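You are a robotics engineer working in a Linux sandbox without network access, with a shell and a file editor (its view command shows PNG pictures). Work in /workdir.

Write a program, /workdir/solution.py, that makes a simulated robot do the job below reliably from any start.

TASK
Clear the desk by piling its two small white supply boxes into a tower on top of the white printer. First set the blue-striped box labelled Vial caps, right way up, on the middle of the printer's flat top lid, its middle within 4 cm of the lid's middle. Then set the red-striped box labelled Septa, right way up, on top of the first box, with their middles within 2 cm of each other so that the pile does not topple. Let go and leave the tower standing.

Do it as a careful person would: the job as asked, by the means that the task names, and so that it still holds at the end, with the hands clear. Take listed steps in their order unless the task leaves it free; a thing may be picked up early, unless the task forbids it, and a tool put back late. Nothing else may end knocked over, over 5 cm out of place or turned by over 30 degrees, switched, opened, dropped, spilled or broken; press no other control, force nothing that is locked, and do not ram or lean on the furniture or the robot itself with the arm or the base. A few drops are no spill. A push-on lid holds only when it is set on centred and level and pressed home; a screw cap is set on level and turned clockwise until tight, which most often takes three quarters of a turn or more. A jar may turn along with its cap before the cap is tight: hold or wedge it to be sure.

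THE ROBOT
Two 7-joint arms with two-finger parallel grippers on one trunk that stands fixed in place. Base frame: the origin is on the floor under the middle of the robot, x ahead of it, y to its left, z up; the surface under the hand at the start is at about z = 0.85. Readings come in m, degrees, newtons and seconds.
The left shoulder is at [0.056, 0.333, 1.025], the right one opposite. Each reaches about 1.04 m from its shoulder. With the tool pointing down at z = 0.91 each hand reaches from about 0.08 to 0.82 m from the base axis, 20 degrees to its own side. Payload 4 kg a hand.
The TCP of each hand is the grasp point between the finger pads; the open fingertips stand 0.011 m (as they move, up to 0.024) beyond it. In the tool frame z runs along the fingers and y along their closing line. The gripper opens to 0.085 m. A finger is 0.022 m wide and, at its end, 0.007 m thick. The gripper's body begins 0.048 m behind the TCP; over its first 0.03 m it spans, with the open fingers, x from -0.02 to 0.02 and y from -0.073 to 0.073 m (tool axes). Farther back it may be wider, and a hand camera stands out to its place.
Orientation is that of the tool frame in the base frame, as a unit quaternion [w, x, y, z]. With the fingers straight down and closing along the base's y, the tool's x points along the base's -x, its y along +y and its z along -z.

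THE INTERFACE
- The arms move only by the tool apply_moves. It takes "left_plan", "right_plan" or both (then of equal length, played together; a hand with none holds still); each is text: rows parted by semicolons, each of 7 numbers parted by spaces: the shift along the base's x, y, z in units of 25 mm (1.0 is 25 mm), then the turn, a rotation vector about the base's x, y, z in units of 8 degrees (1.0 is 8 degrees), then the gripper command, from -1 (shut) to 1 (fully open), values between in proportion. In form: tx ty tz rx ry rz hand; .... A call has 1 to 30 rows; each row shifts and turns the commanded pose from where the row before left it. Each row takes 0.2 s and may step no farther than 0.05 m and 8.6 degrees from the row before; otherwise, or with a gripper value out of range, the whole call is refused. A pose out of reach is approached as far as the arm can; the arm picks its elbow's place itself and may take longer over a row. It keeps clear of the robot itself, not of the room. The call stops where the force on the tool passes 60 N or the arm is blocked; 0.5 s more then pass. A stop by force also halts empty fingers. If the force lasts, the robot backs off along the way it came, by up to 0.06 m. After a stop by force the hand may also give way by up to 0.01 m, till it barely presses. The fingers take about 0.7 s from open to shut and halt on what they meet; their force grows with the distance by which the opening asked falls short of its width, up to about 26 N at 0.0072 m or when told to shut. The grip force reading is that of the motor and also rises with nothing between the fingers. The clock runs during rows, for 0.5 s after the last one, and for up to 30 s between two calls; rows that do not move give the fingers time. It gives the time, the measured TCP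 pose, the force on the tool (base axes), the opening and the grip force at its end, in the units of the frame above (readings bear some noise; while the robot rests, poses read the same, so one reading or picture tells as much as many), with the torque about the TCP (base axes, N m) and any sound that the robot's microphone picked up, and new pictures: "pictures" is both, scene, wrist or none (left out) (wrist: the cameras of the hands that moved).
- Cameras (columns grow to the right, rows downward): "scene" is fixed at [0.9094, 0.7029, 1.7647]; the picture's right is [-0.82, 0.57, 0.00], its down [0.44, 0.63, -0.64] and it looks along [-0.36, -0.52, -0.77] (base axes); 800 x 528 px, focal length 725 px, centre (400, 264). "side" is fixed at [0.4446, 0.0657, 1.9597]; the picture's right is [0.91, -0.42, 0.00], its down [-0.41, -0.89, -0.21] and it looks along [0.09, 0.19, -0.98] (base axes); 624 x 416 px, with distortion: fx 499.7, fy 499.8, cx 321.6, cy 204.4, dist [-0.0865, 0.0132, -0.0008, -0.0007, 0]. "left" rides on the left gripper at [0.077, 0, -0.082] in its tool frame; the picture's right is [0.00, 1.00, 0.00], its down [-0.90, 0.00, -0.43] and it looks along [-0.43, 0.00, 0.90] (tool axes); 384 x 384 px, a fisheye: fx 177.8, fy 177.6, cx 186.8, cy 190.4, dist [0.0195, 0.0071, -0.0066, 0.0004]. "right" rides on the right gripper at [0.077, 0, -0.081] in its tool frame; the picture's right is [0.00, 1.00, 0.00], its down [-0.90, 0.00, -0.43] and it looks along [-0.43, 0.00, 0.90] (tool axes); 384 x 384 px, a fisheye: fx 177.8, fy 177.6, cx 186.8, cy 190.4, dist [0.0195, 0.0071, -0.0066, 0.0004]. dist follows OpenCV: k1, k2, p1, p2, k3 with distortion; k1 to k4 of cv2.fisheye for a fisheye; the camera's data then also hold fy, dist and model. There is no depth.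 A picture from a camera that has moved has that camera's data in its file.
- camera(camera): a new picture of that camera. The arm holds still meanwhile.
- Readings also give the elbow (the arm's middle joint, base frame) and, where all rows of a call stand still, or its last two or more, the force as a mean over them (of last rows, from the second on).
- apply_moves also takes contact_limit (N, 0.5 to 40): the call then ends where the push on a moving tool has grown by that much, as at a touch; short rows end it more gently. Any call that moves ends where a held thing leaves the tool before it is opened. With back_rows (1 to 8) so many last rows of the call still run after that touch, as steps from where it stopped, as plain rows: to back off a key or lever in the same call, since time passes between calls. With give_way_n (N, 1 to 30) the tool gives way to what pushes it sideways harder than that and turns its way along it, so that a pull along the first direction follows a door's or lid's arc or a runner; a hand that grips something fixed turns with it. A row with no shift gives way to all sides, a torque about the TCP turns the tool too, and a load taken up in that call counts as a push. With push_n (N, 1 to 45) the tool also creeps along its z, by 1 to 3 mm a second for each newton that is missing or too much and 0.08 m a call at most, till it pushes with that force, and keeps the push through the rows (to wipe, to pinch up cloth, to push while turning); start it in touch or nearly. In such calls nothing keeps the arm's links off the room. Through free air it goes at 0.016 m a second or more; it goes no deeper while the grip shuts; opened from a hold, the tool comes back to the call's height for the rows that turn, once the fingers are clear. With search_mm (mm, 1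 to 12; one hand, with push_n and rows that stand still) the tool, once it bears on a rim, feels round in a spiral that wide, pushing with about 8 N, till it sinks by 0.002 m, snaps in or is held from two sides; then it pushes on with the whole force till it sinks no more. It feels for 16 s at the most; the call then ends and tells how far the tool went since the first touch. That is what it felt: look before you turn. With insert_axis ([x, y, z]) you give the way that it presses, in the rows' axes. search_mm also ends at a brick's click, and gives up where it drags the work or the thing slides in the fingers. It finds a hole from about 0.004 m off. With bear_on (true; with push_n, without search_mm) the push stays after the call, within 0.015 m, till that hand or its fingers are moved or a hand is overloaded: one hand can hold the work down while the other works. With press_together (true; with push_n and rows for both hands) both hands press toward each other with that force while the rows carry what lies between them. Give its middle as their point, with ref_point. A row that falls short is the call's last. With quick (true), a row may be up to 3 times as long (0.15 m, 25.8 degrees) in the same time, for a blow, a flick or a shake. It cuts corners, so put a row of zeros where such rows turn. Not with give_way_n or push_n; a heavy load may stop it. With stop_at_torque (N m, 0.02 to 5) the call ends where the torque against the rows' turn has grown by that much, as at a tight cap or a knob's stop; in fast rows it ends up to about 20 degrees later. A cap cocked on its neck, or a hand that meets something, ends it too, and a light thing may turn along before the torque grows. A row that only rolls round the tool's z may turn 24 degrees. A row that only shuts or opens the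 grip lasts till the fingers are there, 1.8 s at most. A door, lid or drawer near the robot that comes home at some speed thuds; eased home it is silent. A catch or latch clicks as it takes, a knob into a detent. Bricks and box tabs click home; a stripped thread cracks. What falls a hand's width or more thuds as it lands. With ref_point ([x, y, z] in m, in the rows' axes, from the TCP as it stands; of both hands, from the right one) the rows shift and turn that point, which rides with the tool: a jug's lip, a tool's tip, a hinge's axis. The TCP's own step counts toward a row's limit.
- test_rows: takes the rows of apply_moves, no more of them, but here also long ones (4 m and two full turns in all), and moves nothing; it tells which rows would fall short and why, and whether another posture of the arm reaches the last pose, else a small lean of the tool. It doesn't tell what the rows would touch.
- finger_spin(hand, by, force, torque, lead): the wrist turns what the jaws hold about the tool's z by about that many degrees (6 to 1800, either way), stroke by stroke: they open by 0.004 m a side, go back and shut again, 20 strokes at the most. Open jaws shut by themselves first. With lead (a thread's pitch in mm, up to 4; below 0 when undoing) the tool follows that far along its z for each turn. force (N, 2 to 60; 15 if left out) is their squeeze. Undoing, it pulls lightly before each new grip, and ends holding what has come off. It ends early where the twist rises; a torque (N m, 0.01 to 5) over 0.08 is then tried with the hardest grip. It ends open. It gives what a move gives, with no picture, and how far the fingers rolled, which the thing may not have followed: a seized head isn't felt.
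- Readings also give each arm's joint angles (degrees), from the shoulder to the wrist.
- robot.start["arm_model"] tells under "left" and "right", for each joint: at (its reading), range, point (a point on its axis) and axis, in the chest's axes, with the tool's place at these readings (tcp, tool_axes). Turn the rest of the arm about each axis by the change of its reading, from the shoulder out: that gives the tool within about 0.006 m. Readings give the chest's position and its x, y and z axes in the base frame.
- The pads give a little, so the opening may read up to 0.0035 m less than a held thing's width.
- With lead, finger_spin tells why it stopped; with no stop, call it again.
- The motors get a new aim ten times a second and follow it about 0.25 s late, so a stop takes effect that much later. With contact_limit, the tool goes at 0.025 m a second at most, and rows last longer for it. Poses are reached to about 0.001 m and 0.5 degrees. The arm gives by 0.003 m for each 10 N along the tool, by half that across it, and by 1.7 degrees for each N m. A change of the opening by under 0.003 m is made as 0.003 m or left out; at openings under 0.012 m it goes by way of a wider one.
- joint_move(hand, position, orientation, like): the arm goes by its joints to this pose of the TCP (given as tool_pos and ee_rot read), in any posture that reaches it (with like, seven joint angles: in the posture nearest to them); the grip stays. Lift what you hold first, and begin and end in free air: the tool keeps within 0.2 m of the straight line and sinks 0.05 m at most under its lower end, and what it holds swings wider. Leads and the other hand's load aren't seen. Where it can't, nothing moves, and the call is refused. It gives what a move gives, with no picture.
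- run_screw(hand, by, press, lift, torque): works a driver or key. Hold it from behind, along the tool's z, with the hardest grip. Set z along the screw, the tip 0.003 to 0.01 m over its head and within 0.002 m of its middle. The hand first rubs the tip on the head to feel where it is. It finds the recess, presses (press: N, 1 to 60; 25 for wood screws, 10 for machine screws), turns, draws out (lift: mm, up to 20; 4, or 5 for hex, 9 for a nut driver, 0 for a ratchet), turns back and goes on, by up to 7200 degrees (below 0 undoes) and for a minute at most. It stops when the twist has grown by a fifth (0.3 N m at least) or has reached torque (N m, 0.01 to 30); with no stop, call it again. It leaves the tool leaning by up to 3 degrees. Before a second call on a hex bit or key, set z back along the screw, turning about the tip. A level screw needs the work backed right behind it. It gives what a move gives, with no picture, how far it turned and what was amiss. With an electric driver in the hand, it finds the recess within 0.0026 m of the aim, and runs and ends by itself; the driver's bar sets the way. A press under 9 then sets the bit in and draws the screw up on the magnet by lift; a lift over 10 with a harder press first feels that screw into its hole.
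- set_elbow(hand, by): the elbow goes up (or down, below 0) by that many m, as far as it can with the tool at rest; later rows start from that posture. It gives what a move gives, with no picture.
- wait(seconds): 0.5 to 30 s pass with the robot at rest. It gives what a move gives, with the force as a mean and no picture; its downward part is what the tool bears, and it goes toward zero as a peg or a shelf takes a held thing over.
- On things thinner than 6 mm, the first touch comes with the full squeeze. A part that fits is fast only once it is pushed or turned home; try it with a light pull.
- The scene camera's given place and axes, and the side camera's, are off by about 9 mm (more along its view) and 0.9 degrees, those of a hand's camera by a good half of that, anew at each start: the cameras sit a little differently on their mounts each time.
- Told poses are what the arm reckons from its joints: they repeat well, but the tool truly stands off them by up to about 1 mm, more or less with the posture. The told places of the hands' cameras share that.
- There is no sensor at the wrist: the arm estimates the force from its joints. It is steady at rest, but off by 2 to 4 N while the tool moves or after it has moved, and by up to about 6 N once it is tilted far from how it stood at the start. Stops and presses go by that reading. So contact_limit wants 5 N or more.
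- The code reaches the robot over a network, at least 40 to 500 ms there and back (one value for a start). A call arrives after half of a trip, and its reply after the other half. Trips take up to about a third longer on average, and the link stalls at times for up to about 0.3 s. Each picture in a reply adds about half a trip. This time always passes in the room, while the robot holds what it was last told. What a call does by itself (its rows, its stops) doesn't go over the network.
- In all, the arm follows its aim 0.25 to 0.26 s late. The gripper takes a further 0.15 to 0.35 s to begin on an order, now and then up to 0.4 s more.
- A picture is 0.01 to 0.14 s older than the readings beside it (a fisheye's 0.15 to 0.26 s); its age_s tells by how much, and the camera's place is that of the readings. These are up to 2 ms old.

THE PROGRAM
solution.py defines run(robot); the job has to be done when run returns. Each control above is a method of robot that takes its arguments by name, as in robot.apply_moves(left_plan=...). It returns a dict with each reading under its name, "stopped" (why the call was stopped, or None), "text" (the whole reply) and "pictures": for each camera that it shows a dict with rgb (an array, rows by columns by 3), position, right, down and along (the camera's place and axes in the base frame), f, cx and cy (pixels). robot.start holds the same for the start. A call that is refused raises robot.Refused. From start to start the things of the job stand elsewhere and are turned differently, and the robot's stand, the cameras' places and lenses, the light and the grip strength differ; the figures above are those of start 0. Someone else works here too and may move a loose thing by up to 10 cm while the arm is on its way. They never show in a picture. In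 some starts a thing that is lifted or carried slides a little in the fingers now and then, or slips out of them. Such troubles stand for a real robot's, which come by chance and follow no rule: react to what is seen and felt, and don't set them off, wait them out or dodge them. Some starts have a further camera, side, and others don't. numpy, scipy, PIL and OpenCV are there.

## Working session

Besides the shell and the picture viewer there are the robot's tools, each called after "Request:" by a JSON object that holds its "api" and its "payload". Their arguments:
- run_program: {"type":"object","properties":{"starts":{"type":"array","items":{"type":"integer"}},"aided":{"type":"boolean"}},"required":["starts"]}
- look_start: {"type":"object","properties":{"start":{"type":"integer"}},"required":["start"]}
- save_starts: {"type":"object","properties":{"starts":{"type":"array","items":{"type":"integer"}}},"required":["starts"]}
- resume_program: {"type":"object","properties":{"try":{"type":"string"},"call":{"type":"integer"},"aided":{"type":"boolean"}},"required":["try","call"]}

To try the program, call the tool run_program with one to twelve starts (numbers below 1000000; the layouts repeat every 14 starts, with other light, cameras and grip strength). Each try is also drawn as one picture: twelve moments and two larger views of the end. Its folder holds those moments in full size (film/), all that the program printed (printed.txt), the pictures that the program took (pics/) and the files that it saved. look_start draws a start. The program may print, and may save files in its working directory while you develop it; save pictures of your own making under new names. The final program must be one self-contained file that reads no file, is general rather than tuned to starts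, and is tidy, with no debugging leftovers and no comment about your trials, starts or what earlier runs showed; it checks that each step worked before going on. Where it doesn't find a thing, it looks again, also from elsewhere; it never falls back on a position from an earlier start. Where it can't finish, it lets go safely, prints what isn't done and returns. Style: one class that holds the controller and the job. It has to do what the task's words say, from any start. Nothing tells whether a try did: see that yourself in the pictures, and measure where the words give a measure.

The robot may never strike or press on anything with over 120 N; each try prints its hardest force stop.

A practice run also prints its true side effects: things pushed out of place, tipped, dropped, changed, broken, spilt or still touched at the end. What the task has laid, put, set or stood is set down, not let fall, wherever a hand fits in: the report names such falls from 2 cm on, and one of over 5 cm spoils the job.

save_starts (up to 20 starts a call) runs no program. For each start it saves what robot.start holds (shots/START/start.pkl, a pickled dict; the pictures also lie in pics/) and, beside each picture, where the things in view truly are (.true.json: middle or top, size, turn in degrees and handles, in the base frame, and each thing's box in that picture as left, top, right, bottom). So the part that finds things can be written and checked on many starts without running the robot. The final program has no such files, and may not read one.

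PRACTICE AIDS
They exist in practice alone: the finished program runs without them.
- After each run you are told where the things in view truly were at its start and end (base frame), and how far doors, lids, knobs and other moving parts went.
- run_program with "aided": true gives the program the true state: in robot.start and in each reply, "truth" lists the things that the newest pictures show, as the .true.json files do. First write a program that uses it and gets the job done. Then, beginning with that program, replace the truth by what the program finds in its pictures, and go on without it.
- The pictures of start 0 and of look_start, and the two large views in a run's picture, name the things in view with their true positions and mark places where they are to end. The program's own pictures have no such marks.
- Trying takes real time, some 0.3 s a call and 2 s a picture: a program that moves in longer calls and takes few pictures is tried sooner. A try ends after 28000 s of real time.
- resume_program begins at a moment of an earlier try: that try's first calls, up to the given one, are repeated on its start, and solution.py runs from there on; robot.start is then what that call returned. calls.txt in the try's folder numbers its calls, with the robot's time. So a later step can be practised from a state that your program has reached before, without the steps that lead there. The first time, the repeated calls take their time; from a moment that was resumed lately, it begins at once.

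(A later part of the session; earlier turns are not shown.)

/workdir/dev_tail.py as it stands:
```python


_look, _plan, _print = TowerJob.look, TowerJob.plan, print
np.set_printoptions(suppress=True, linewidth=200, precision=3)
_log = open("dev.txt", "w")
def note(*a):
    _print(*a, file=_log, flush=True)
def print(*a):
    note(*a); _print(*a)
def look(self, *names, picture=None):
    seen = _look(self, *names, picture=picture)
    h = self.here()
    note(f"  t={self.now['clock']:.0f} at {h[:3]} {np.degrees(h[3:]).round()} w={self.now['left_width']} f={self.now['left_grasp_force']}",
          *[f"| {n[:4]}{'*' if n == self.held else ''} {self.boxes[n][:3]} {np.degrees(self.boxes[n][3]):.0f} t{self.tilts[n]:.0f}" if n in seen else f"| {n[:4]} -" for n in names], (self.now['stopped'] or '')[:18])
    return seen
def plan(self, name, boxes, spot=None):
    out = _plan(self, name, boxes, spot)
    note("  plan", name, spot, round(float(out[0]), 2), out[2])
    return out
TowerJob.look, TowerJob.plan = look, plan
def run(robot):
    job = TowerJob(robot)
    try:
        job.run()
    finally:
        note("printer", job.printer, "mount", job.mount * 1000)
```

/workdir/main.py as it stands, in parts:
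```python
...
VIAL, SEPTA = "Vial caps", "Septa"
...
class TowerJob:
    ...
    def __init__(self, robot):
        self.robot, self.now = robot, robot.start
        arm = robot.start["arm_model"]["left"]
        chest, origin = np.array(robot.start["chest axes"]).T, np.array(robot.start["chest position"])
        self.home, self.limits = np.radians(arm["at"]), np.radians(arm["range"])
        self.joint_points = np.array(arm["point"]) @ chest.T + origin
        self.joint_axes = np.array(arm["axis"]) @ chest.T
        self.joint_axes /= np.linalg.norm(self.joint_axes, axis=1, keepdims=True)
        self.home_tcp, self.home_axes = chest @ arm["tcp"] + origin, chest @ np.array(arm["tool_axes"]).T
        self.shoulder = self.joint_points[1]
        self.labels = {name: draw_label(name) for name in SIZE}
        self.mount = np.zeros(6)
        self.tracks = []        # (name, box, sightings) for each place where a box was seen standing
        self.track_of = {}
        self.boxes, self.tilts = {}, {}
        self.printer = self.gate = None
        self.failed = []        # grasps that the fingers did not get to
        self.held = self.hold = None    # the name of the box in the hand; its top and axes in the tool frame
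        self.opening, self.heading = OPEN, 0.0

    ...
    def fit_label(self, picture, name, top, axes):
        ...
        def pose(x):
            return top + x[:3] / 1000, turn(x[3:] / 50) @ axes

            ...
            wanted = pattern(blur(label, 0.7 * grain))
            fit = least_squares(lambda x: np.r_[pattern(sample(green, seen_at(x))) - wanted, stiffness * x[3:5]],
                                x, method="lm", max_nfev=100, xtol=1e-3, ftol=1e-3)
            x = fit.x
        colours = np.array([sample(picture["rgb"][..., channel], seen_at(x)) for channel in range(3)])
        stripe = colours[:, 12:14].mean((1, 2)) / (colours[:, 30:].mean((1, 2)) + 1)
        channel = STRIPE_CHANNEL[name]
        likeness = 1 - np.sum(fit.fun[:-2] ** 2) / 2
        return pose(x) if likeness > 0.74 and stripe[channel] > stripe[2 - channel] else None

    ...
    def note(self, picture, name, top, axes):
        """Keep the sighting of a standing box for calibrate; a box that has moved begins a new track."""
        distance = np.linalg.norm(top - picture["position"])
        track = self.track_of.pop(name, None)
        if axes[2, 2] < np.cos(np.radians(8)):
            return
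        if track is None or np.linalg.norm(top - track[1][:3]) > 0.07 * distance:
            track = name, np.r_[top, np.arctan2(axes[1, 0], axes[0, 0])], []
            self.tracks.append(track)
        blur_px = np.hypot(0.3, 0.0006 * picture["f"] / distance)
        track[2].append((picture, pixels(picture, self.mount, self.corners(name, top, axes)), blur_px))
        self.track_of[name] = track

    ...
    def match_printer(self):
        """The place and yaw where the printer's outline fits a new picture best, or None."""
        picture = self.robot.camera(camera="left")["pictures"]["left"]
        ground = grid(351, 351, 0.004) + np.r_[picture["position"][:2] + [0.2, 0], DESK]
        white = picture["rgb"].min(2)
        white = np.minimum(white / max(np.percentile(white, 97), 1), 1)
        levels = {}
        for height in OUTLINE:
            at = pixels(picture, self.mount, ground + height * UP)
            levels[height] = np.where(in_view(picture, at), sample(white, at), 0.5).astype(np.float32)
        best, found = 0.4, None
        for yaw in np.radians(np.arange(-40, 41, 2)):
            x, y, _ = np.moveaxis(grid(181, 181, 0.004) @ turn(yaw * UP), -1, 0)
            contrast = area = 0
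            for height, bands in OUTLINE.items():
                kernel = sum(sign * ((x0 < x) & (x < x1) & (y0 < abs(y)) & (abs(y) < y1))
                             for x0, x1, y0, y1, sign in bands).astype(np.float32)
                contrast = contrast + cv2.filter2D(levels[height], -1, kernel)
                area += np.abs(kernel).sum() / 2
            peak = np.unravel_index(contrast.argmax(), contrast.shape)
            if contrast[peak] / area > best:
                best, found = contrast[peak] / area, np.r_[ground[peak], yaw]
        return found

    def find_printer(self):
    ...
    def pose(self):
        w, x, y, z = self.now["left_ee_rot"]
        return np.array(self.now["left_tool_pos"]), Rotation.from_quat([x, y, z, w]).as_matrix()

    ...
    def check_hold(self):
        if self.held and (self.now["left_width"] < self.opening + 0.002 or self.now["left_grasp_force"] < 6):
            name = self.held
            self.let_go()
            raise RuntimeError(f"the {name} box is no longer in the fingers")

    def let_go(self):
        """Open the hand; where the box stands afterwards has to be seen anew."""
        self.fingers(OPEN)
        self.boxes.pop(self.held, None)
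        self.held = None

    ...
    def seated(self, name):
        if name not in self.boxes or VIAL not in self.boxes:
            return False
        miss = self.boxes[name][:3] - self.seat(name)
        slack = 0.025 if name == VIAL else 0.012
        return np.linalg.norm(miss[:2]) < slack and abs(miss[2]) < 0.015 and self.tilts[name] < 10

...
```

Request:
{"api": "run_program", "payload": {"starts": [212,213,214,215,216,217,218,219,220,221,222,223]}}

```text
start 212: the program ran to its end; ended at 118 s after 52 calls; force stops 0; side effects: none; picture: runs/012_start212/film.png
truly, at the start (base frame, m): vial cap box middle [0.299, 0.588, 0.875], turned 58.0 degrees; printer top top [0.805, 0.362, 1.028], turned -90.0 degrees; septa box middle [0.326, 0.283, 0.872], turned 158.0 degrees; tablet jar cap middle [0.61, 0.03, 0.917], turned -85.0 degrees; bottle-top dispenser piston middle [0.77, -0.09, 1.143], slid to -0.0 (shut 0.0, open 0.02); tablet jar middle [0.61, 0.03, 0.886], turned -85.0 degrees; printer test key middle [0.74, 0.219, 1.03], slid to -0.0 (shut 0.0, open 0.002); printer power switch middle [0.679, 0.219, 0.914], turned to 36.0 degrees (shut 0.0, open 36.0); counting dish middle [0.555, -0.15, 0.859], turned -90.0 degrees; bottle-top dispenser middle [0.736, -0.09, 0.975], turned -90.0 degrees; headspace vial middle [0.57, -0.238, 0.892], turned -90.0 degrees; computer mouse middle [0.525, 0.637, 0.872], turned -85.0 degrees; mouse mat middle [0.545, 0.62, 0.851], turned -92.0 degrees
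truly, at the end (base frame, m): vial cap box middle [0.799, 0.363, 1.053], turned -178.0 degrees; printer top top [0.805, 0.362, 1.028], turned -90.0 degrees; septa box middle [0.799, 0.363, 1.1], turned -88.0 degrees; printer test key middle [0.74, 0.219, 1.03], slid to -0.0 (shut 0.0, open 0.002); crimp vial cap middle [0.57, -0.334, 0.926], turned -90.0 degrees; printer lid middle [0.79, 0.362, 1.014], turned to -0.0 degrees (shut 0.0, open 100.0); headspace vial middle [0.57, -0.238, 0.892], turned -90.0 degrees; headspace vial middle [0.57, -0.286, 0.892], turned -90.0 degrees; printer power switch middle [0.679, 0.219, 0.914], turned to 36.0 degrees (shut 0.0, open 36.0); crimp vial middle [0.57, -0.334, 0.89], turned -90.0 degrees; paper stack middle [0.66, 0.362, 0.861], turned -90.0 degrees; headspace rack middle [0.57, -0.31, 0.867], turned -90.0 degrees; counting dish middle [0.555, -0.15, 0.859], turned -90.0 degrees; printer middle [0.697, 0.362, 0.939], turned -90.0 degrees; bottle-top dispenser piston middle [0.77, -0.09, 1.143], slid to -0.0 (shut 0.0, open 0.02); centrifuge tube middle [0.57, -0.506, 0.911], turned -90.0 degrees
truly, parts that move: bottle-top dispenser piston slides from 0 (shut) to 20 (open) mm: -0 at the start, -0 to -0 on the way, -0 at the end; printer test key slides from 0 (shut) to 2 (open) mm: -0 at the start, -0 to -0 on the way, -0 at the end; printer power switch turns from 0 (shut) to 36 (open) degrees: 36 at the start, 36 to 36 on the way, 36 at the end; printer lid turns from 0 (shut) to 100 (open) degrees: -0 at the start, -0 to -0 on the way, -0 at the end; keyboard print key slides from 0 (shut) to 2 (open) mm: -0 at the start, -0 to -0 on the way, -0 at the end; keyboard stop key slides from 0 (shut) to 2 (open)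 mm: -0 at the start, -0 to -0 on the way, -0 at the end; keyboard run key slides from 0 (shut) to 2 (open) mm: -0 at the start, -0 to -0 on the way, -0 at the end
Taking the Vial caps box to the printer.
Taking the Septa box to the printer.
The tower stands on the printer.

start 213: the program ran to its end; ended at 161 s after 67 calls; force stops 0; side effects: none; picture: runs/012_start213/film.png
truly, at the start (base frame, m): vial cap box middle [0.359, 0.431, 0.875], turned -177.0 degrees; printer top top [0.855, 0.262, 1.028], turned -90.0 degrees; septa box middle [0.434, 0.186, 0.872], turned -101.0 degrees; tablet jar cap middle [0.66, -0.07, 0.917], turned -85.0 degrees; tablet jar middle [0.66, -0.07, 0.886], turned -85.0 degrees
truly, at the end (base frame, m): vial cap box middle [0.847, 0.261, 1.053], turned -6.0 degrees; printer top top [0.855, 0.262, 1.028], turned -90.0 degrees; septa box middle [0.848, 0.261, 1.1], turned -5.0 degrees; printer test key middle [0.79, 0.119, 1.03], slid to -0.0 (shut 0.0, open 0.002); printer lid middle [0.84, 0.262, 1.014], turned to -0.0 degrees (shut 0.0, open 100.0); paper stack middle [0.71, 0.262, 0.861], turned -90.0 degrees; printer power switch middle [0.729, 0.119, 0.914], turned to 36.0 degrees (shut 0.0, open 36.0); headspace vial middle [0.62, -0.338, 0.892], turned -90.0 degrees; crimp vial cap middle [0.62, -0.434, 0.926], turned -90.0 degrees; counting dish middle [0.605, -0.25, 0.859], turned -90.0 degrees; headspace vial middle [0.62, -0.386, 0.892], turned -90.0 degrees; printer middle [0.748, 0.262, 0.939], turned -90.0 degrees; computer mouse middle [0.575, 0.537, 0.872], turned -85.0 degrees; mouse mat middle [0.595, 0.52, 0.851], turned -92.0 degrees; tablet jar cap middle [0.66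, -0.07, 0.917], turned -85.0 degrees; crimp vial middle [0.62, -0.434, 0.89], turned -90.0 degrees
truly, parts that move: bottle-top dispenser piston slides from 0 (shut) to 20 (open) mm: -0 at the start, -0 to -0 on the way, -0 at the end; printer lid turns from 0 (shut) to 100 (open) degrees: -0 at the start, -0 to -0 on the way, -0 at the end; printer test key slides from 0 (shut) to 2 (open) mm: -0 at the start, -0 to -0 on the way, -0 at the end; printer power switch turns from 0 (shut) to 36 (open) degrees: 36 at the start, 36 to 36 on the way, 36 at the end; keyboard print key slides from 0 (shut) to 2 (open) mm: -0 at the start, -0 to -0 on the way, -0 at the end; keyboard stop key slides from 0 (shut) to 2 (open) mm: -0 at the start, -0 to -0 on the way, -0 at the end; keyboard run key slides from 0 (shut) to 2 (open) mm: -0 at the start, -0 to -0 on the way, -0 at the end
Taking the Vial caps box to the printer.
Setback: the Vial caps box is no longer where it was.
Taking the Vial caps box to the printer.
Taking the Septa box to the printer.
The tower stands on the printer.

start 214: the program ran to its end; ended at 103 s after 54 calls; force stops 0; side effects: none; picture: runs/012_start214/film.png
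truly, at the start (base frame, m): vial cap box middle [0.543, 0.391, 0.875], turned -101.0 degrees; printer top top [0.955, 0.262, 1.028], turned -90.0 degrees; septa box middle [0.491, 0.202, 0.872], turned -83.0 degrees; tablet jar cap middle [0.76, -0.07, 0.917], turned -85.0 degrees; tablet jar middle [0.76, -0.07, 0.886], turned -85.0 degrees
truly, at the end (base frame, m): vial cap box middle [0.946, 0.263, 1.053], turned 175.0 degrees; printer top top [0.955, 0.262, 1.028], turned -90.0 degrees; septa box middle [0.946, 0.262, 1.1], turned -4.0 degrees; printer test key middle [0.89, 0.119, 1.03], slid to -0.0 (shut 0.0, open 0.002); printer lid middle [0.94, 0.262, 1.014], turned to -0.0 degrees (shut 0.0, open 100.0); paper stack middle [0.81, 0.262, 0.861], turned -90.0 degrees; printer power switch middle [0.829, 0.119, 0.914], turned to 36.0 degrees (shut 0.0, open 36.0); printer middle [0.848, 0.262, 0.939], turned -90.0 degrees; computer mouse middle [0.675, 0.537, 0.872], turned -85.0 degrees; mouse mat middle [0.695, 0.52, 0.851], turned -92.0 degrees
truly, parts that move: printer test key slides from 0 (shut) to 2 (open) mm: -0 at the start, -0 to -0 on the way, -0 at the end; printer lid turns from 0 (shut) to 100 (open) degrees: -0 at the start, -0 to -0 on the way, -0 at the end; printer power switch turns from 0 (shut) to 36 (open) degrees: 36 at the start, 36 to 36 on the way, 36 at the end; keyboard print key slides from 0 (shut) to 2 (open) mm: -0 at the start, -0 to -0 on the way, -0 at the end
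Taking the Vial caps box to the printer.
Taking the Septa box to the printer.
The tower stands on the printer.

start 215: the program ran to its end; ended at 184 s after 98 calls; force stops 0; side effects: none; picture: runs/012_start215/film.png
truly, at the start (base frame, m): vial cap box middle [0.482, 0.344, 0.875], turned -145.0 degrees; printer top top [0.905, 0.262, 1.028], turned -90.0 degrees; septa box middle [0.427, 0.197, 0.872], turned -180.0 degrees; tablet jar cap middle [0.71, -0.07, 0.917], turned -85.0 degrees; tablet jar middle [0.71, -0.07, 0.886], turned -85.0 degrees; printer test key middle [0.84, 0.119, 1.03], slid to -0.0 (shut 0.0, open 0.002); printer power switch middle [0.779, 0.119, 0.914], turned to 36.0 degrees (shut 0.0, open 36.0); computer mouse middle [0.625, 0.537, 0.872], turned -85.0 degrees
truly, at the end (base frame, m): vial cap box middle [0.902, 0.263, 1.053], turned 175.0 degrees; printer top top [0.905, 0.262, 1.028], turned -90.0 degrees; septa box middle [0.903, 0.261, 1.1], turned 175.0 degrees; printer test key middle [0.84, 0.119, 1.03], slid to -0.0 (shut 0.0, open 0.002); printer lid middle [0.89, 0.262, 1.014], turned to -0.0 degrees (shut 0.0, open 100.0); paper stack middle [0.76, 0.262, 0.861], turned -90.0 degrees; printer power switch middle [0.779, 0.119, 0.914], turned to 36.0 degrees (shut 0.0, open 36.0); printer middle [0.798, 0.262, 0.939], turned -90.0 degrees; computer mouse middle [0.625, 0.537, 0.872], turned -85.0 degrees; mouse mat middle [0.645, 0.52, 0.851], turned -92.0 degrees; headspace vial middle [0.67, -0.338, 0.892], turned -90.0 degrees; crimp vial cap middle [0.67, -0.434, 0.926], turned -90.0 degrees; counting dish middle [0.655, -0.25, 0.859], turned -90.0 degrees; headspace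 vial middle [0.67, -0.386, 0.892], turned -90.0 degrees
truly, parts that move: printer test key slides from 0 (shut) to 2 (open) mm: -0 at the start, -0 to -0 on the way, -0 at the end; printer power switch turns from 0 (shut) to 36 (open) degrees: 36 at the start, 36 to 36 on the way, 36 at the end; printer lid turns from 0 (shut) to 100 (open) degrees: -0 at the start, -0 to -0 on the way, -0 at the end; keyboard print key slides from 0 (shut) to 2 (open) mm: -0 at the start, -0 to -0 on the way, -0 at the end
Taking the Vial caps box to a handier place on the desk.
Taking the Vial caps box to the printer.
Setback: the Vial caps box is no longer in the fingers.
Taking the Vial caps box to the printer.
Taking the Septa box to the printer.
Setback: the Septa box is no longer in the fingers.
Taking the Septa box to the printer.
The tower stands on the printer.

start 216: the program ran to its end; ended at 112 s after 54 calls; force stops 0; side effects: none; picture: runs/012_start216/film.png
truly, at the start (base frame, m): vial cap box middle [0.482, 0.462, 0.875], turned 155.0 degrees; printer top top [0.955, 0.312, 1.028], turned -90.0 degrees; septa box middle [0.476, 0.277, 0.872], turned 14.0 degrees; tablet jar cap middle [0.76, -0.02, 0.917], turned -85.0 degrees; tablet jar middle [0.76, -0.02, 0.886], turned -85.0 degrees
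truly, at the end (base frame, m): vial cap box middle [0.946, 0.311, 1.053], turned 179.0 degrees; printer top top [0.955, 0.312, 1.028], turned -90.0 degrees; septa box middle [0.947, 0.311, 1.1], turned 88.0 degrees; printer test key middle [0.89, 0.169, 1.03], slid to -0.0 (shut 0.0, open 0.002); printer lid middle [0.94, 0.312, 1.014], turned to -0.0 degrees (shut 0.0, open 100.0); printer power switch middle [0.829, 0.169, 0.914], turned to 36.0 degrees (shut 0.0, open 36.0); paper stack middle [0.81, 0.312, 0.861], turned -90.0 degrees; printer middle [0.848, 0.312, 0.939], turned -90.0 degrees; computer mouse middle [0.675, 0.587, 0.872], turned -85.0 degrees; mouse mat middle [0.695, 0.57, 0.851], turned -92.0 degrees; crimp vial cap middle [0.72, -0.384, 0.926], turned -90.0 degrees; headspace vial middle [0.72, -0.288, 0.892], turned -90.0 degrees
truly, parts that move: printer test key slides from 0 (shut) to 2 (open) mm: -0 at the start, -0 to -0 on the way, -0 at the end; printer lid turns from 0 (shut) to 100 (open) degrees: -0 at the start, -0 to -0 on the way, -0 at the end; printer power switch turns from 0 (shut) to 36 (open) degrees: 36 at the start, 36 to 36 on the way, 36 at the end; keyboard print key slides from 0 (shut) to 2 (open) mm: -0 at the start, -0 to -0 on the way, -0 at the end; keyboard stop key slides from 0 (shut) to 2 (open) mm: -0 at the start, -0 to -0 on the way, -0 at the end
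Taking the Vial caps box to the printer.
Taking the Septa box to the printer.
The tower stands on the printer.

start 217: the program ran to its end; ended at 173 s after 83 calls; force stops 0; side effects: none; picture: runs/012_start217/film.png
truly, at the start (base frame, m): vial cap box middle [0.441, 0.461, 0.875], turned 171.0 degrees; printer top top [0.905, 0.262, 1.028], turned -90.0 degrees; septa box middle [0.386, 0.177, 0.872], turned -140.0 degrees; computer mouse middle [0.625, 0.537, 0.872], turned -85.0 degrees; tablet jar cap middle [0.71, -0.07, 0.917], turned -85.0 degrees; mouse mat middle [0.645, 0.52, 0.851], turned -92.0 degrees
truly, at the end (base frame, m): vial cap box middle [0.899, 0.26, 1.053], turned -5.0 degrees; printer top top [0.905, 0.262, 1.028], turned -90.0 degrees; septa box middle [0.9, 0.26, 1.1], turned -5.0 degrees; printer test key middle [0.84, 0.119, 1.03], slid to -0.0 (shut 0.0, open 0.002); printer lid middle [0.89, 0.262, 1.014], turned to -0.0 degrees (shut 0.0, open 100.0); paper stack middle [0.76, 0.262, 0.861], turned -90.0 degrees; printer power switch middle [0.779, 0.119, 0.914], turned to 36.0 degrees (shut 0.0, open 36.0); printer middle [0.798, 0.262, 0.939], turned -90.0 degrees; computer mouse middle [0.625, 0.537, 0.872], turned -85.0 degrees; mouse mat middle [0.645, 0.52, 0.851], turned -92.0 degrees; headspace vial middle [0.67, -0.338, 0.892], turned -90.0 degrees; crimp vial cap middle [0.67, -0.434, 0.926], turned -90.0 degrees; counting dish middle [0.655, -0.25, 0.859], turned -90.0 degrees; headspace vial middle [0.67, -0.386, 0.892], turned -90.0 degrees
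truly, parts that move: printer test key slides from 0 (shut) to 2 (open) mm: -0 at the start, -0 to -0 on the way, -0 at the end; printer lid turns from 0 (shut) to 100 (open) degrees: -0 at the start, -0 to -0 on the way, -0 at the end; printer power switch turns from 0 (shut) to 36 (open) degrees: 36 at the start, 36 to 36 on the way, 36 at the end; keyboard print key slides from 0 (shut) to 2 (open) mm: -0 at the start, -0 to -0 on the way, -0 at the end; keyboard stop key slides from 0 (shut) to 2 (open) mm: -0 at the start, -0 to -0 on the way, -0 at the end; keyboard run key slides from 0 (shut) to 2 (open) mm: -0 at the start, -0 to -0 on the way, -0 at the end; instrument bench seventh medium drawer slides from 0 (shut) to 380 (open) mm: 0 at the start, 0 to 0 on the way, 0 at the end
Taking the Vial caps box to a handier place on the desk.
Setback: the Vial caps box is no longer where it was.
Taking the Vial caps box to a handier place on the desk.
Taking the Vial caps box to the printer.
Taking the Septa box to the printer.
The tower stands on the printer.

start 218: the program ran to its end; ended at 154 s after 72 calls; force stops 0; side effects: none; picture: runs/012_start218/film.png
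truly, at the start (base frame, m): vial cap box middle [0.419, 0.397, 0.875], turned 28.0 degrees; printer top top [0.905, 0.262, 1.028], turned -90.0 degrees; septa box middle [0.491, 0.208, 0.872], turned 177.0 degrees; tablet jar cap middle [0.71, -0.07, 0.917], turned -85.0 degrees; tablet jar middle [0.71, -0.07, 0.886], turned -85.0 degrees; printer test key middle [0.84, 0.119, 1.03], slid to -0.0 (shut 0.0, open 0.002); printer power switch middle [0.779, 0.119, 0.914], turned to 36.0 degrees (shut 0.0, open 36.0); computer mouse middle [0.625, 0.537, 0.872], turned -85.0 degrees
truly, at the end (base frame, m): vial cap box middle [0.896, 0.263, 1.053], turned -4.0 degrees; printer top top [0.905, 0.262, 1.028], turned -90.0 degrees; septa box middle [0.896, 0.265, 1.1], turned -95.0 degrees; printer test key middle [0.84, 0.119, 1.03], slid to -0.0 (shut 0.0, open 0.002); printer lid middle [0.89, 0.262, 1.014], turned to -0.0 degrees (shut 0.0, open 100.0); paper stack middle [0.76, 0.262, 0.861], turned -90.0 degrees; printer power switch middle [0.779, 0.119, 0.914], turned to 36.0 degrees (shut 0.0, open 36.0); printer middle [0.798, 0.262, 0.939], turned -90.0 degrees; computer mouse middle [0.625, 0.537, 0.872], turned -85.0 degrees; mouse mat middle [0.645, 0.52, 0.851], turned -92.0 degrees; headspace vial middle [0.67, -0.338, 0.892], turned -90.0 degrees; crimp vial cap middle [0.67, -0.434, 0.926], turned -90.0 degrees; counting dish middle [0.655, -0.25, 0.859], turned -90.0 degrees; headspace vial middle [0.67, -0.386, 0.892], turned -90.0 degrees
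truly, parts that move: printer test key slides from 0 (shut) to 2 (open) mm: -0 at the start, -0 to -0 on the way, -0 at the end; printer power switch turns from 0 (shut) to 36 (open) degrees: 36 at the start, 36 to 36 on the way, 36 at the end; printer lid turns from 0 (shut) to 100 (open) degrees: -0 at the start, -0 to -0 on the way, -0 at the end; keyboard print key slides from 0 (shut) to 2 (open) mm: -0 at the start, -0 to -0 on the way, -0 at the end
Taking the Vial caps box to a handier place on the desk.
Taking the Vial caps box to the printer.
Taking the Septa box to the printer.
The tower stands on the printer.

start 219: the program ran to its end; ended at 104 s after 52 calls; force stops 0; side effects: none; picture: runs/012_start219/film.png
truly, at the start (base frame, m): vial cap box middle [0.44, 0.367, 0.875], turned -85.0 degrees; printer top top [0.905, 0.262, 1.028], turned -90.0 degrees; septa box middle [0.443, 0.245, 0.872], turned 82.0 degrees; tablet jar cap middle [0.71, -0.07, 0.917], turned -85.0 degrees; tablet jar middle [0.71, -0.07, 0.886], turned -85.0 degrees; printer test key middle [0.84, 0.119, 1.03], slid to -0.0 (shut 0.0, open 0.002); printer power switch middle [0.779, 0.119, 0.914], turned to 36.0 degrees (shut 0.0, open 36.0); computer mouse middle [0.625, 0.537, 0.872], turned -85.0 degrees
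truly, at the end (base frame, m): vial cap box middle [0.897, 0.264, 1.053], turned 176.0 degrees; printer top top [0.905, 0.262, 1.028], turned -90.0 degrees; septa box middle [0.897, 0.264, 1.1], turned 175.0 degrees; printer test key middle [0.84, 0.119, 1.03], slid to -0.0 (shut 0.0, open 0.002); printer lid middle [0.89, 0.262, 1.014], turned to -0.0 degrees (shut 0.0, open 100.0); paper stack middle [0.76, 0.262, 0.861], turned -90.0 degrees; printer power switch middle [0.779, 0.119, 0.914], turned to 36.0 degrees (shut 0.0, open 36.0); printer middle [0.798, 0.262, 0.939], turned -90.0 degrees; computer mouse middle [0.625, 0.537, 0.872], turned -85.0 degrees; mouse mat middle [0.645, 0.52, 0.851], turned -92.0 degrees; headspace vial middle [0.67, -0.338, 0.892], turned -90.0 degrees; crimp vial cap middle [0.67, -0.434, 0.926], turned -90.0 degrees; counting dish middle [0.655, -0.25, 0.859], turned -90.0 degrees; headspace vial middle [0.67, -0.386, 0.892], turned -90.0 degrees
truly, parts that move: printer test key slides from 0 (shut) to 2 (open) mm: -0 at the start, -0 to -0 on the way, -0 at the end; printer power switch turns from 0 (shut) to 36 (open) degrees: 36 at the start, 36 to 36 on the way, 36 at the end; printer lid turns from 0 (shut) to 100 (open) degrees: -0 at the start, -0 to -0 on the way, -0 at the end; keyboard print key slides from 0 (shut) to 2 (open) mm: -0 at the start, -0 to -0 on the way, -0 at the end
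Taking the Vial caps box to the printer.
Taking the Septa box to the printer.
The tower stands on the printer.

start 220: the program ran to its end; ended at 158 s after 66 calls; force stops 0; side effects: none; picture: runs/012_start220/film.png
truly, at the start (base frame, m): vial cap box middle [0.4, 0.506, 0.875], turned 146.0 degrees; printer top top [0.905, 0.262, 1.028], turned -90.0 degrees; septa box middle [0.511, 0.227, 0.872], turned 103.0 degrees; tablet jar cap middle [0.71, -0.07, 0.917], turned -85.0 degrees; tablet jar middle [0.71, -0.07, 0.886], turned -85.0 degrees; printer test key middle [0.84, 0.119, 1.03], slid to -0.0 (shut 0.0, open 0.002); printer power switch middle [0.779, 0.119, 0.914], turned to 36.0 degrees (shut 0.0, open 36.0); computer mouse middle [0.625, 0.537, 0.872], turned -85.0 degrees
truly, at the end (base frame, m): vial cap box middle [0.898, 0.261, 1.053], turned 175.0 degrees; printer top top [0.905, 0.262, 1.028], turned -90.0 degrees; septa box middle [0.899, 0.261, 1.1], turned 175.0 degrees; printer test key middle [0.84, 0.119, 1.03], slid to -0.0 (shut 0.0, open 0.002); printer lid middle [0.89, 0.262, 1.014], turned to -0.0 degrees (shut 0.0, open 100.0); paper stack middle [0.76, 0.262, 0.861], turned -90.0 degrees; printer power switch middle [0.779, 0.119, 0.914], turned to 36.0 degrees (shut 0.0, open 36.0); printer middle [0.798, 0.262, 0.939], turned -90.0 degrees; computer mouse middle [0.625, 0.537, 0.872], turned -85.0 degrees; headspace vial middle [0.67, -0.338, 0.892], turned -90.0 degrees; mouse mat middle [0.645, 0.52, 0.851], turned -92.0 degrees; crimp vial cap middle [0.67, -0.434, 0.926], turned -90.0 degrees; counting dish middle [0.655, -0.25, 0.859], turned -90.0 degrees; headspace vial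 middle [0.67, -0.386, 0.892], turned -90.0 degrees
truly, parts that move: printer test key slides from 0 (shut) to 2 (open) mm: -0 at the start, -0 to -0 on the way, -0 at the end; printer power switch turns from 0 (shut) to 36 (open) degrees: 36 at the start, 36 to 36 on the way, 36 at the end; printer lid turns from 0 (shut) to 100 (open) degrees: -0 at the start, -0 to -0 on the way, -0 at the end; keyboard print key slides from 0 (shut) to 2 (open) mm: -0 at the start, -0 to -0 on the way, -0 at the end; keyboard stop key slides from 0 (shut) to 2 (open) mm: -0 at the start, -0 to -0 on the way, -0 at the end; keyboard run key slides from 0 (shut) to 2 (open) mm: -0 at the start, -0 to -0 on the way, -0 at the end
Taking the Vial caps box to the printer.
Setback: the Vial caps box is no longer where it was.
Taking the Vial caps box to the printer.
Taking the Septa box to the printer.
The tower stands on the printer.

start 221: the program ran to its end; ended at 128 s after 54 calls; force stops 0; side effects: none; picture: runs/012_start221/film.png
truly, at the start (base frame, m): vial cap box middle [0.425, 0.331, 0.875], turned -83.0 degrees; printer top top [0.855, 0.262, 1.028], turned -90.0 degrees; septa box middle [0.434, 0.215, 0.872], turned 139.0 degrees; tablet jar cap middle [0.66, -0.07, 0.917], turned -85.0 degrees; printer test key middle [0.79, 0.119, 1.03], slid to -0.0 (shut 0.0, open 0.002); tablet jar middle [0.66, -0.07, 0.886], turned -85.0 degrees; printer power switch middle [0.729, 0.119, 0.914], turned to 36.0 degrees (shut 0.0, open 36.0); computer mouse middle [0.575, 0.537, 0.872], turned -85.0 degrees; mouse mat middle [0.595, 0.52, 0.851], turned -92.0 degrees; bottle-top dispenser piston middle [0.82, -0.19, 1.143], slid to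 -0.0 (shut 0.0, open 0.02)
truly, at the end (base frame, m): vial cap box middle [0.847, 0.262, 1.053], turned 174.0 degrees; printer top top [0.855, 0.262, 1.028], turned -90.0 degrees; septa box middle [0.847, 0.262, 1.1], turned -95.0 degrees; printer test key middle [0.79, 0.119, 1.03], slid to -0.0 (shut 0.0, open 0.002); printer lid middle [0.84, 0.262, 1.014], turned to -0.0 degrees (shut 0.0, open 100.0); paper stack middle [0.71, 0.262, 0.861], turned -90.0 degrees; printer power switch middle [0.729, 0.119, 0.914], turned to 36.0 degrees (shut 0.0, open 36.0); headspace vial middle [0.62, -0.338, 0.892], turned -90.0 degrees; crimp vial cap middle [0.62, -0.434, 0.926], turned -90.0 degrees; counting dish middle [0.605, -0.25, 0.859], turned -90.0 degrees; headspace vial middle [0.62, -0.386, 0.892], turned -90.0 degrees; printer middle [0.748, 0.262, 0.939], turned -90.0 degrees; computer mouse middle [0.575, 0.537, 0.872], turned -85.0 degrees; mouse mat middle [0.595, 0.52, 0.851], turned -92.0 degrees; tablet jar cap middle [0.66, -0.07, 0.917], turned -85.0 degrees; crimp vial middle [0.62, -0.434, 0.89], turned -90.0 degrees
truly, parts that move: printer test key slides from 0 (shut) to 2 (open) mm: -0 at the start, -0 to -0 on the way, -0 at the end; printer power switch turns from 0 (shut) to 36 (open) degrees: 36 at the start, 36 to 36 on the way, 36 at the end; bottle-top dispenser piston slides from 0 (shut) to 20 (open) mm: -0 at the start, -0 to -0 on the way, -0 at the end; printer lid turns from 0 (shut) to 100 (open) degrees: -0 at the start, -0 to -0 on the way, -0 at the end
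Taking the Vial caps box to the printer.
Taking the Septa box to the printer.
The tower stands on the printer.

start 222: the program ran to its end; ended at 114 s after 52 calls; force stops 0; side effects: none; picture: runs/012_start222/film.png
truly, at the start (base frame, m): vial cap box middle [0.427, 0.466, 0.875], turned -111.0 degrees; printer top top [0.905, 0.312, 1.028], turned -90.0 degrees; septa box middle [0.428, 0.281, 0.872], turned 72.0 degrees
truly, at the end (base frame, m): vial cap box middle [0.899, 0.312, 1.053], turned -1.0 degrees; printer top top [0.905, 0.312, 1.028], turned -90.0 degrees; septa box middle [0.9, 0.312, 1.1], turned 178.0 degrees; printer test key middle [0.84, 0.169, 1.03], slid to -0.0 (shut 0.0, open 0.002); printer lid middle [0.89, 0.312, 1.014], turned to -0.0 degrees (shut 0.0, open 100.0); printer power switch middle [0.779, 0.169, 0.914], turned to 36.0 degrees (shut 0.0, open 36.0); paper stack middle [0.76, 0.312, 0.861], turned -90.0 degrees; printer middle [0.798, 0.312, 0.939], turned -90.0 degrees; crimp vial cap middle [0.67, -0.384, 0.926], turned -90.0 degrees; headspace vial middle [0.67, -0.288, 0.892], turned -90.0 degrees; headspace vial middle [0.67, -0.336, 0.892], turned -90.0 degrees; computer mouse middle [0.625, 0.587, 0.872], turned -85.0 degrees; mouse mat middle [0.645, 0.57, 0.851], turned -92.0 degrees; counting dish middle [0.655, -0.2, 0.859], turned -90.0 degrees; crimp vial middle [0.67, -0.384, 0.89], turned -90.0 degrees; headspace rack middle [0.67, -0.36, 0.867], turned -90.0 degrees
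truly, parts that move: printer test key slides from 0 (shut) to 2 (open) mm: -0 at the start, -0 to -0 on the way, -0 at the end; printer lid turns from 0 (shut) to 100 (open) degrees: -0 at the start, -0 to -0 on the way, -0 at the end; printer power switch turns from 0 (shut) to 36 (open) degrees: 36 at the start, 36 to 36 on the way, 36 at the end; keyboard print key slides from 0 (shut) to 2 (open) mm: -0 at the start, -0 to -0 on the way, -0 at the end; keyboard stop key slides from 0 (shut) to 2 (open) mm: -0 at the start, -0 to -0 on the way, -0 at the end; instrument bench seventh medium drawer slides from 0 (shut) to 380 (open) mm: 0 at the start, 0 to 0 on the way, 0 at the end
Taking the Vial caps box to the printer.
Taking the Septa box to the printer.
The tower stands on the printer.

start 223: the program ran to its end; ended at 111 s after 53 calls; force stops 0; side effects: none; picture: runs/012_start223/film.png
truly, at the start (base frame, m): vial cap box middle [0.356, 0.44, 0.875], turned 62.0 degrees; printer top top [0.855, 0.262, 1.028], turned -90.0 degrees; septa box middle [0.42, 0.187, 0.872], turned -9.0 degrees; tablet jar cap middle [0.66, -0.07, 0.917], turned -85.0 degrees; printer test key middle [0.79, 0.119, 1.03], slid to -0.0 (shut 0.0, open 0.002); tablet jar middle [0.66, -0.07, 0.886], turned -85.0 degrees; printer power switch middle [0.729, 0.119, 0.914], turned to 36.0 degrees (shut 0.0, open 36.0); computer mouse middle [0.575, 0.537, 0.872], turned -85.0 degrees; bottle-top dispenser piston middle [0.82, -0.19, 1.143], slid to -0.0 (shut 0.0, open 0.02); mouse mat middle [0.595, 0.52, 0.851], turned -92.0 degrees
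truly, at the end (base frame, m): vial cap box middle [0.848, 0.261, 1.053], turned 175.0 degrees; printer top top [0.855, 0.262, 1.028], turned -90.0 degrees; septa box middle [0.848, 0.26, 1.1], turned 85.0 degrees; printer test key middle [0.79, 0.119, 1.03], slid to -0.0 (shut 0.0, open 0.002); printer lid middle [0.84, 0.262, 1.014], turned to -0.0 degrees (shut 0.0, open 100.0); paper stack middle [0.71, 0.262, 0.861], turned -90.0 degrees; printer power switch middle [0.729, 0.119, 0.914], turned to 36.0 degrees (shut 0.0, open 36.0); headspace vial middle [0.62, -0.338, 0.892], turned -90.0 degrees; crimp vial cap middle [0.62, -0.434, 0.926], turned -90.0 degrees; counting dish middle [0.605, -0.25, 0.859], turned -90.0 degrees; headspace vial middle [0.62, -0.386, 0.892], turned -90.0 degrees; printer middle [0.748, 0.262, 0.939], turned -90.0 degrees; computer mouse middle [0.575, 0.537, 0.872], turned -85.0 degrees; mouse mat middle [0.595, 0.52, 0.851], turned -92.0 degrees; tablet jar cap middle [0.66, -0.07, 0.917], turned -85.0 degrees; crimp vial middle [0.62, -0.434, 0.89], turned -90.0 degrees
truly, parts that move: printer test key slides from 0 (shut) to 2 (open) mm: -0 at the start, -0 to -0 on the way, -0 at the end; printer power switch turns from 0 (shut) to 36 (open) degrees: 36 at the start, 36 to 36 on the way, 36 at the end; bottle-top dispenser piston slides from 0 (shut) to 20 (open) mm: -0 at the start, -0 to -0 on the way, -0 at the end; printer lid turns from 0 (shut) to 100 (open) degrees: -0 at the start, -0 to -0 on the way, -0 at the end; keyboard print key slides from 0 (shut) to 2 (open) mm: -0 at the start, -0 to -0 on the way, -0 at the end; keyboard stop key slides from 0 (shut) to 2 (open) mm: -0 at the start, -0 to -0 on the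 way, -0 at the end
Taking the Vial caps box to the printer.
Taking the Septa box to the printer.
The tower stands on the printer.
```

```bash
cd /workdir && for s in 011_start107 011_start108 012_start213 012_start217 012_start220; do echo == $s; grep -v "^  plan" runs/$s/dev.txt | cut -c1-170 | head -16; done; grep -h "^printer" runs/01[12]_*/dev.txt
```

```text
== 011_start107
  t=0 at [0.321 0.438 1.188] [-180.   -0.] w=0.0853 f=0.0 | Vial [0.439 0.362 0.9  ] -84 t1 | Sept [0.443 0.24  0.895] 83 t0 
  t=13 at [0.35  0.37  1.151] [-0. 10.] w=0.0853 f=0.1 | Vial [0.441 0.368 0.9  ] -85 t1 | Sept [0.445 0.246 0.895] 83 t1 
Taking the Vial caps box to the printer.
  t=27 at [0.443 0.348 0.964] [95. 44.] w=0.0853 f=0.0 | Vial [0.456 0.369 0.901] -84 t0 | Sept - 
  t=30 at [0.458 0.35  0.965] [96. 44.] w=0.0853 f=0.1 | Vial - | Sept - 
Setback: the Vial caps box is no longer where it was.
  t=36 at [0.458 0.35  1.045] [96. 44.] w=0.0853 f=0.1 | Vial [0.506 0.38  0.9  ] -82 t1 | Sept - 
Taking the Vial caps box to the printer.
  t=49 at [0.509 0.36  0.965] [98. 44.] w=0.0853 f=0.1 | Vial [0.506 0.379 0.901] -82 t1 | Sept - 
  t=53 at [0.508 0.359 0.929] [97. 44.] w=0.0853 f=0.0 | Vial [0.506 0.379 0.901] -82 t1 
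  t=56 at [0.508 0.359 0.885] [98. 44.] w=0.0853 f=0.0 | Vial [0.506 0.379 0.901] -82 t1 
  t=66 at [0.656 0.284 1.148] [-5. 44.] w=0.0688 f=18.2 | Vial* [0.677 0.282 1.157] 175 t4 
  t=69 at [0.877 0.265 1.102] [-5. 48.] w=0.0688 f=18.1 | Vial* [0.899 0.263 1.113] 175 t1 
  t=76 at [0.878 0.265 1.067] [-5. 48.] w=0.0688 f=18.6 | Vial* [0.899 0.263 1.079] 175 t1 stopped in row 18 
  t=82 at [0.754 0.275 1.208] [-5. 44.] w=0.0849 f=0.0 | Vial [0.899 0.263 1.079] 175 t1 | Sept - 
Taking the Septa box to the printer.
== 011_start108
  t=0 at [0.294 0.456 1.219] [-180.   -0.] w=0.0853 f=0.0 | Vial [0.404 0.502 0.9  ] 147 t0 | Sept [0.52  0.218 0.895] 102 t2 
  t=12 at [0.35 0.37 1.15] [ 0. 10.] w=0.0853 f=0.1 | Vial [0.4   0.506 0.9  ] 147 t1 | Sept [0.514 0.225 0.895] 103 t0 
Taking the Vial caps box to the printer.
  t=26 at [0.417 0.494 0.963] [147.  44.] w=0.0853 f=0.1 | Vial [0.4   0.505 0.901] 146 t1 | Sept - 
  t=30 at [0.416 0.495 0.93 ] [147.  44.] w=0.0853 f=0.1 | Vial - 
  t=33 at [0.417 0.495 0.965] [147.  44.] w=0.0853 f=0.0 | Vial - | Sept - 
Setback: the Vial caps box is no longer where it was.
  t=37 at [0.417 0.494 1.045] [147.  44.] w=0.0853 f=0.1 | Vial [0.425 0.451 0.9  ] 144 t4 | Sept - 
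Taking the Vial caps box to the printer.
  t=52 at [0.441 0.438 0.965] [144.  44.] w=0.0853 f=0.0 | Vial [0.425 0.451 0.9  ] 145 t1 | Sept - 
  t=55 at [0.442 0.44  0.928] [144.  44.] w=0.0853 f=0.0 | Vial [0.425 0.45  0.9  ] 144 t1 
  t=57 at [0.441 0.438 0.884] [144.  44.] w=0.0853 f=0.1 | Vial [0.425 0.451 0.901] 144 t1 
  t=67 at [0.656 0.28  1.147] [-5. 44.] w=0.0684 f=20.9 | Vial* [0.68  0.279 1.155] -5 t5 
  t=70 at [0.877 0.262 1.103] [-5. 48.] w=0.0684 f=21.5 | Vial* [0.9   0.26  1.114] -5 t0 
  t=76 at [0.877 0.261 1.068] [-5. 49.] w=0.0684 f=21.0 | Vial* [0.9   0.259 1.079] -5 t0 stopped in row 17 
  t=81 at [0.755 0.272 1.208] [-6. 44.] w=0.0853 f=0.0 | Vial [0.9   0.259 1.077] -5 t1 | Sept - 
== 012_start213
  t=0 at [0.297 0.455 1.223] [-180.    0.] w=0.0851 f=0.0 | Vial [0.354 0.43  0.9  ] -177 t1 | Sept [0.429 0.187 0.895] -100 t0 
  t=13 at [0.35 0.37 1.15] [ 0. 10.] w=0.0851 f=0.1 | Vial [0.359 0.431 0.9  ] -177 t2 | Sept [0.434 0.187 0.895] -100 t2 
Taking the Vial caps box to the printer.
  t=31 at [0.377 0.432 0.964] [183.  36.] w=0.0851 f=0.1 | Vial [0.359 0.431 0.899] -177 t1 | Sept [0.434 0.187 0.895] -101 t0 
  t=35 at [0.377 0.432 0.928] [183.  36.] w=0.0851 f=0.0 | Vial - 
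  t=39 at [0.377 0.432 0.962] [183.  36.] w=0.0851 f=0.1 | Vial - | Sept [0.434 0.187 0.895] -101 t0 
Setback: the Vial caps box is no longer where it was.
  t=43 at [0.377 0.432 1.043] [183.  36.] w=0.0851 f=0.0 | Vial [0.358 0.486 0.9  ] -177 t3 | Sept - 
Taking the Vial caps box to the printer.
  t=64 at [0.376 0.487 0.964] [183.  36.] w=0.0851 f=0.1 | Vial [0.359 0.486 0.9  ] -177 t1 | Sept - 
  t=68 at [0.376 0.486 0.928] [183.  36.] w=0.0851 f=0.1 | Vial [0.359 0.486 0.9  ] -177 t1 
  t=72 at [0.377 0.488 0.883] [183.  36.] w=0.0851 f=0.0 | Vial [0.358 0.486 0.9  ] -177 t1 
  t=85 at [0.604 0.283 1.148] [-5. 36.] w=0.0684 f=20.2 | Vial* [0.624 0.281 1.159] -5 t4 
  t=89 at [0.828 0.263 1.101] [-5. 40.] w=0.0684 f=20.5 | Vial* [0.849 0.261 1.108] -6 t3 
  t=96 at [0.827 0.262 1.069] [-5. 43.] w=0.0684 f=19.9 | Vial* [0.848 0.26  1.078] -6 t1 stopped in row 18 
  t=103 at [0.703 0.274 1.208] [-5. 36.] w=0.0851 f=0.0 | Vial [0.847 0.26  1.077] -5 t0 | Sept - 
== 012_start217
  t=0 at [0.378 0.391 1.188] [-180.    0.] w=0.0853 f=0.1 | Vial [0.445 0.46  0.9  ] 171 t1 | Sept [0.39  0.173 0.895] -139 t1 
  t=13 at [0.35 0.37 1.15] [-0. 10.] w=0.0853 f=0.0 | Vial [0.441 0.462 0.9  ] 171 t1 | Sept [0.387 0.175 0.895] -140 t1 
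Taking the Vial caps box to a handier place on the desk.
  t=30 at [0.44  0.463 0.965] [171.  17.] w=0.0853 f=0.0 | Vial [0.441 0.461 0.901] 170 t1 | Sept - 
  t=33 at [0.44  0.461 0.93 ] [171.  17.] w=0.0853 f=0.1 | Vial - 
  t=36 at [0.441 0.46  0.965] [171.  17.] w=0.0853 f=0.0 | Vial - | Sept - 
Setback: the Vial caps box is no longer where it was.
  t=40 at [0.441 0.461 1.045] [170.  17.] w=0.0853 f=0.0 | Vial [0.428 0.392 0.9  ] 170 t0 | Sept [0.387 0.176 0.895] -140 t0 
Taking the Vial caps box to a handier place on the desk.
  t=57 at [0.428 0.391 0.965] [170.  17.] w=0.0853 f=0.0 | Vial [0.428 0.392 0.901] 170 t1 | Sept [0.388 0.176 0.895] -140 t1 
  t=59 at [0.428 0.392 0.93 ] [170.  17.] w=0.0853 f=0.0 | Vial [0.428 0.392 0.901] 170 t0 
  t=62 at [0.428 0.393 0.885] [170.  17.] w=0.0853 f=0.1 | Vial [0.428 0.392 0.9  ] 170 t0 
  t=66 at [0.428 0.392 0.965] [170.  17.] w=0.0688 f=20.4 | Vial* [0.429 0.393 0.979] 171 t1 
  t=71 at [0.427 0.392 0.921] [99. 18.] w=0.0688 f=20.1 | Vial* [0.428 0.391 0.935] 99 t0 
  t=76 at [0.428 0.393 0.885] [98. 18.] w=0.0685 f=20.2 | Vial* [0.429 0.392 0.9  ] 98 t0 stopped in row 16 
  t=79 at [0.428 0.393 0.966] [98. 18.] w=0.0853 f=0.0 | Vial [0.429 0.393 0.9  ] 98 t0 | Sept - 
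== 012_start220
  t=0 at [0.343 0.421 1.188] [180.   0.] w=0.0853 f=0.2 | Vial [0.406 0.505 0.9  ] 147 t0 | Sept [0.517 0.225 0.895] 103 t0 
  t=13 at [0.351 0.37  1.15 ] [ 0. 10.] w=0.0853 f=0.0 | Vial [0.4   0.506 0.9  ] 146 t0 | Sept [0.511 0.226 0.895] 102 t0 
Taking the Vial caps box to the printer.
  t=32 at [0.415 0.495 0.963] [146.  44.] w=0.0853 f=0.0 | Vial [0.4   0.506 0.9  ] 146 t0 | Sept - 
  t=36 at [0.416 0.495 0.929] [146.  44.] w=0.0853 f=0.0 | Vial - 
  t=40 at [0.417 0.495 0.964] [146.  44.] w=0.0853 f=0.0 | Vial - | Sept - 
Setback: the Vial caps box is no longer where it was.
  t=45 at [0.417 0.495 1.044] [146.  44.] w=0.0853 f=0.0 | Vial - | Sept - 
  t=54 at [0.654 0.282 1.147] [-5. 44.] w=0.0853 f=0.0 | Vial - | Sept - 
  t=62 at [0.35 0.37 1.15] [-0. 10.] w=0.0853 f=0.1 | Vial [0.432 0.573 0.9  ] 147 t1 | Sept [0.511 0.226 0.895] 102 t1 
Taking the Vial caps box to the printer.
  t=70 at [0.414 0.584 0.965] [-34.  44.] w=0.0853 f=0.1 | Vial [0.431 0.573 0.9  ] 147 t0 | Sept [0.511 0.227 0.895] 103 t2 
  t=73 at [0.415 0.583 0.93 ] [-33.  44.] w=0.0853 f=0.0 | Vial [0.43  0.573 0.9  ] 147 t1 
  t=77 at [0.414 0.585 0.884] [-33.  44.] w=0.0853 f=0.1 | Vial [0.431 0.573 0.9  ] 147 t0 
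  t=86 at [0.656 0.282 1.147] [-5. 44.] w=0.0687 f=15.5 | Vial* [0.675 0.279 1.162] 175 t2 
  t=90 at [0.879 0.264 1.098] [-5. 44.] w=0.0687 f=16.5 | Vial* [0.898 0.262 1.113] 175 t2 
printer [0.8  0.36 0.85 0.  ] mount [ 1.385 -1.221 -2.153 -1.631 -7.147  6.249]
printer [0.848 0.263 0.85  0.   ] mount [ 1.735  1.561  8.143 -6.383  3.143  4.437]
printer [0.947 0.26  0.85  0.   ] mount [ 1.752  2.52  13.186 -8.094  0.944 -1.308]
printer [0.898 0.26  0.85  0.   ] mount [-1.323  3.748  7.646  3.093  4.015 -3.52 ]
printer [0.949 0.311 0.85  0.   ] mount [ 4.092  1.172  3.796 -5.003  9.014 -1.179]
printer [0.899 0.263 0.85  0.   ] mount [-4.018  0.57  -2.703 -5.835 -2.577  5.64 ]
printer [0.898 0.264 0.85  0.   ] mount [ 2.368 -2.861 -3.263 -4.36   9.014 -6.102]
printer [0.899 0.263 0.85  0.   ] mount [ 2.899  0.716 -1.971 -4.636  3.912  7.193]
printer [0.9   0.259 0.85  0.   ] mount [-1.414 -3.663  8.749  3.588 12.158  7.553]
printer [0.845 0.261 0.85  0.   ] mount [ 3.941 10.159  8.258  1.701  6.229  2.742]
printer [0.895 0.314 0.85  0.   ] mount [ 0.268  2.337 -2.053  7.333  7.45   0.824]
printer [0.847 0.259 0.85  0.   ] mount [ 4.403  3.523  2.4   -3.97   7.102 -8.637]
printer [0.8   0.364 0.85  0.   ] mount [ -2.32    1.236 -10.488  -0.247  -3.633   0.699]
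printer [0.848 0.261 0.85  0.   ] mount [-0.236  3.455 -4.073 -7.055  1.016  1.281]
printer [0.947 0.263 0.85  0.   ] mount [ 6.469  2.505 -0.313 -1.199 -5.22   0.781]
printer [0.903 0.263 0.85  0.   ] mount [-0.399 -5.068 -9.556  4.648 13.596  8.264]
printer [0.947 0.312 0.85  0.   ] mount [ 3.051 -3.106  6.373 -3.346  3.912  0.739]
printer [0.9   0.261 0.85  0.   ] mount [ 2.269 -6.4   12.001  1.789 -1.474  3.983]
printer [0.896 0.264 0.85  0.   ] mount [ -2.702   4.815   4.068  -3.273   4.801 -11.904]
printer [0.899 0.264 0.85  0.   ] mount [ 0.003 -2.946  3.541 -4.826  4.695  8.963]
printer [0.898 0.261 0.85  0.   ] mount [-0.938 -3.325  1.073  6.399  4.159  0.163]
printer [0.847 0.263 0.85  0.   ] mount [-0.978 -8.481  0.84  -2.475 -2.144  2.945]
printer [0.899 0.311 0.85  0.   ] mount [ 2.682 -5.404 -5.822 -2.407 -2.122  0.109]
printer [0.848 0.26  0.85  0.   ] mount [ 1.674 -2.927 -0.892 -6.452  5.445 -1.16 ]
```

```bash
cd /workdir && python - <<'EOF'
s = open('main.py').read()
s = s.replace('''        self.failed = []        # grasps that the fingers did not get to
''', '''        self.failed = []        # grasps that the fingers did not get to
        self.fallen = set()     # boxes that slipped out, and have to be set down anew wherever they landed
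''')
s = s.replace('''            name = self.held
            self.let_go()
            raise RuntimeError(f"the {name} box is no longer in the fingers")
''', '''            name = self.held
            self.fallen.add(name)
            self.let_go()
            raise RuntimeError(f"the {name} box is no longer in the fingers")
''')
s = s.replace('''        self.track_of.pop(name, None)
        self.check_hold()
''', '''        self.track_of.pop(name, None)
        self.fallen.discard(name)
        self.check_hold()
''')
s = s.replace('''        if name not in self.boxes or VIAL not in self.boxes:
            return False
''', '''        if name in self.fallen or name not in self.boxes or VIAL not in self.boxes:
            return False
''')
open('main.py','w').write(s)
EOF
cat > mkdev.sh <<'EOF'
#!/bin/bash
python - <<'PY'
s = open('/workdir/main.py').read()
s = s.replace('''np.r_[ground[peak], yaw]
        return found''', '''np.r_[ground[peak], yaw]
        note("  contrast", round(float(best), 2), found)
        return found''')
s = s.replace('''        return pose(x) if likeness >''', '''        if likeness > 0.55: note("    like", name[:4], round(float(likeness), 2), round(float(stripe[channel] - stripe[2 - channel]), 2), pose(x)[0])
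        return pose(x) if likeness >''')
open('/workdir/solution.py', 'w').write(s + open('/workdir/dev_tail.py').read())
PY
EOF
chmod +x mkdev.sh && ./mkdev.sh && grep -c "note(" solution.py
```

```text
9
```

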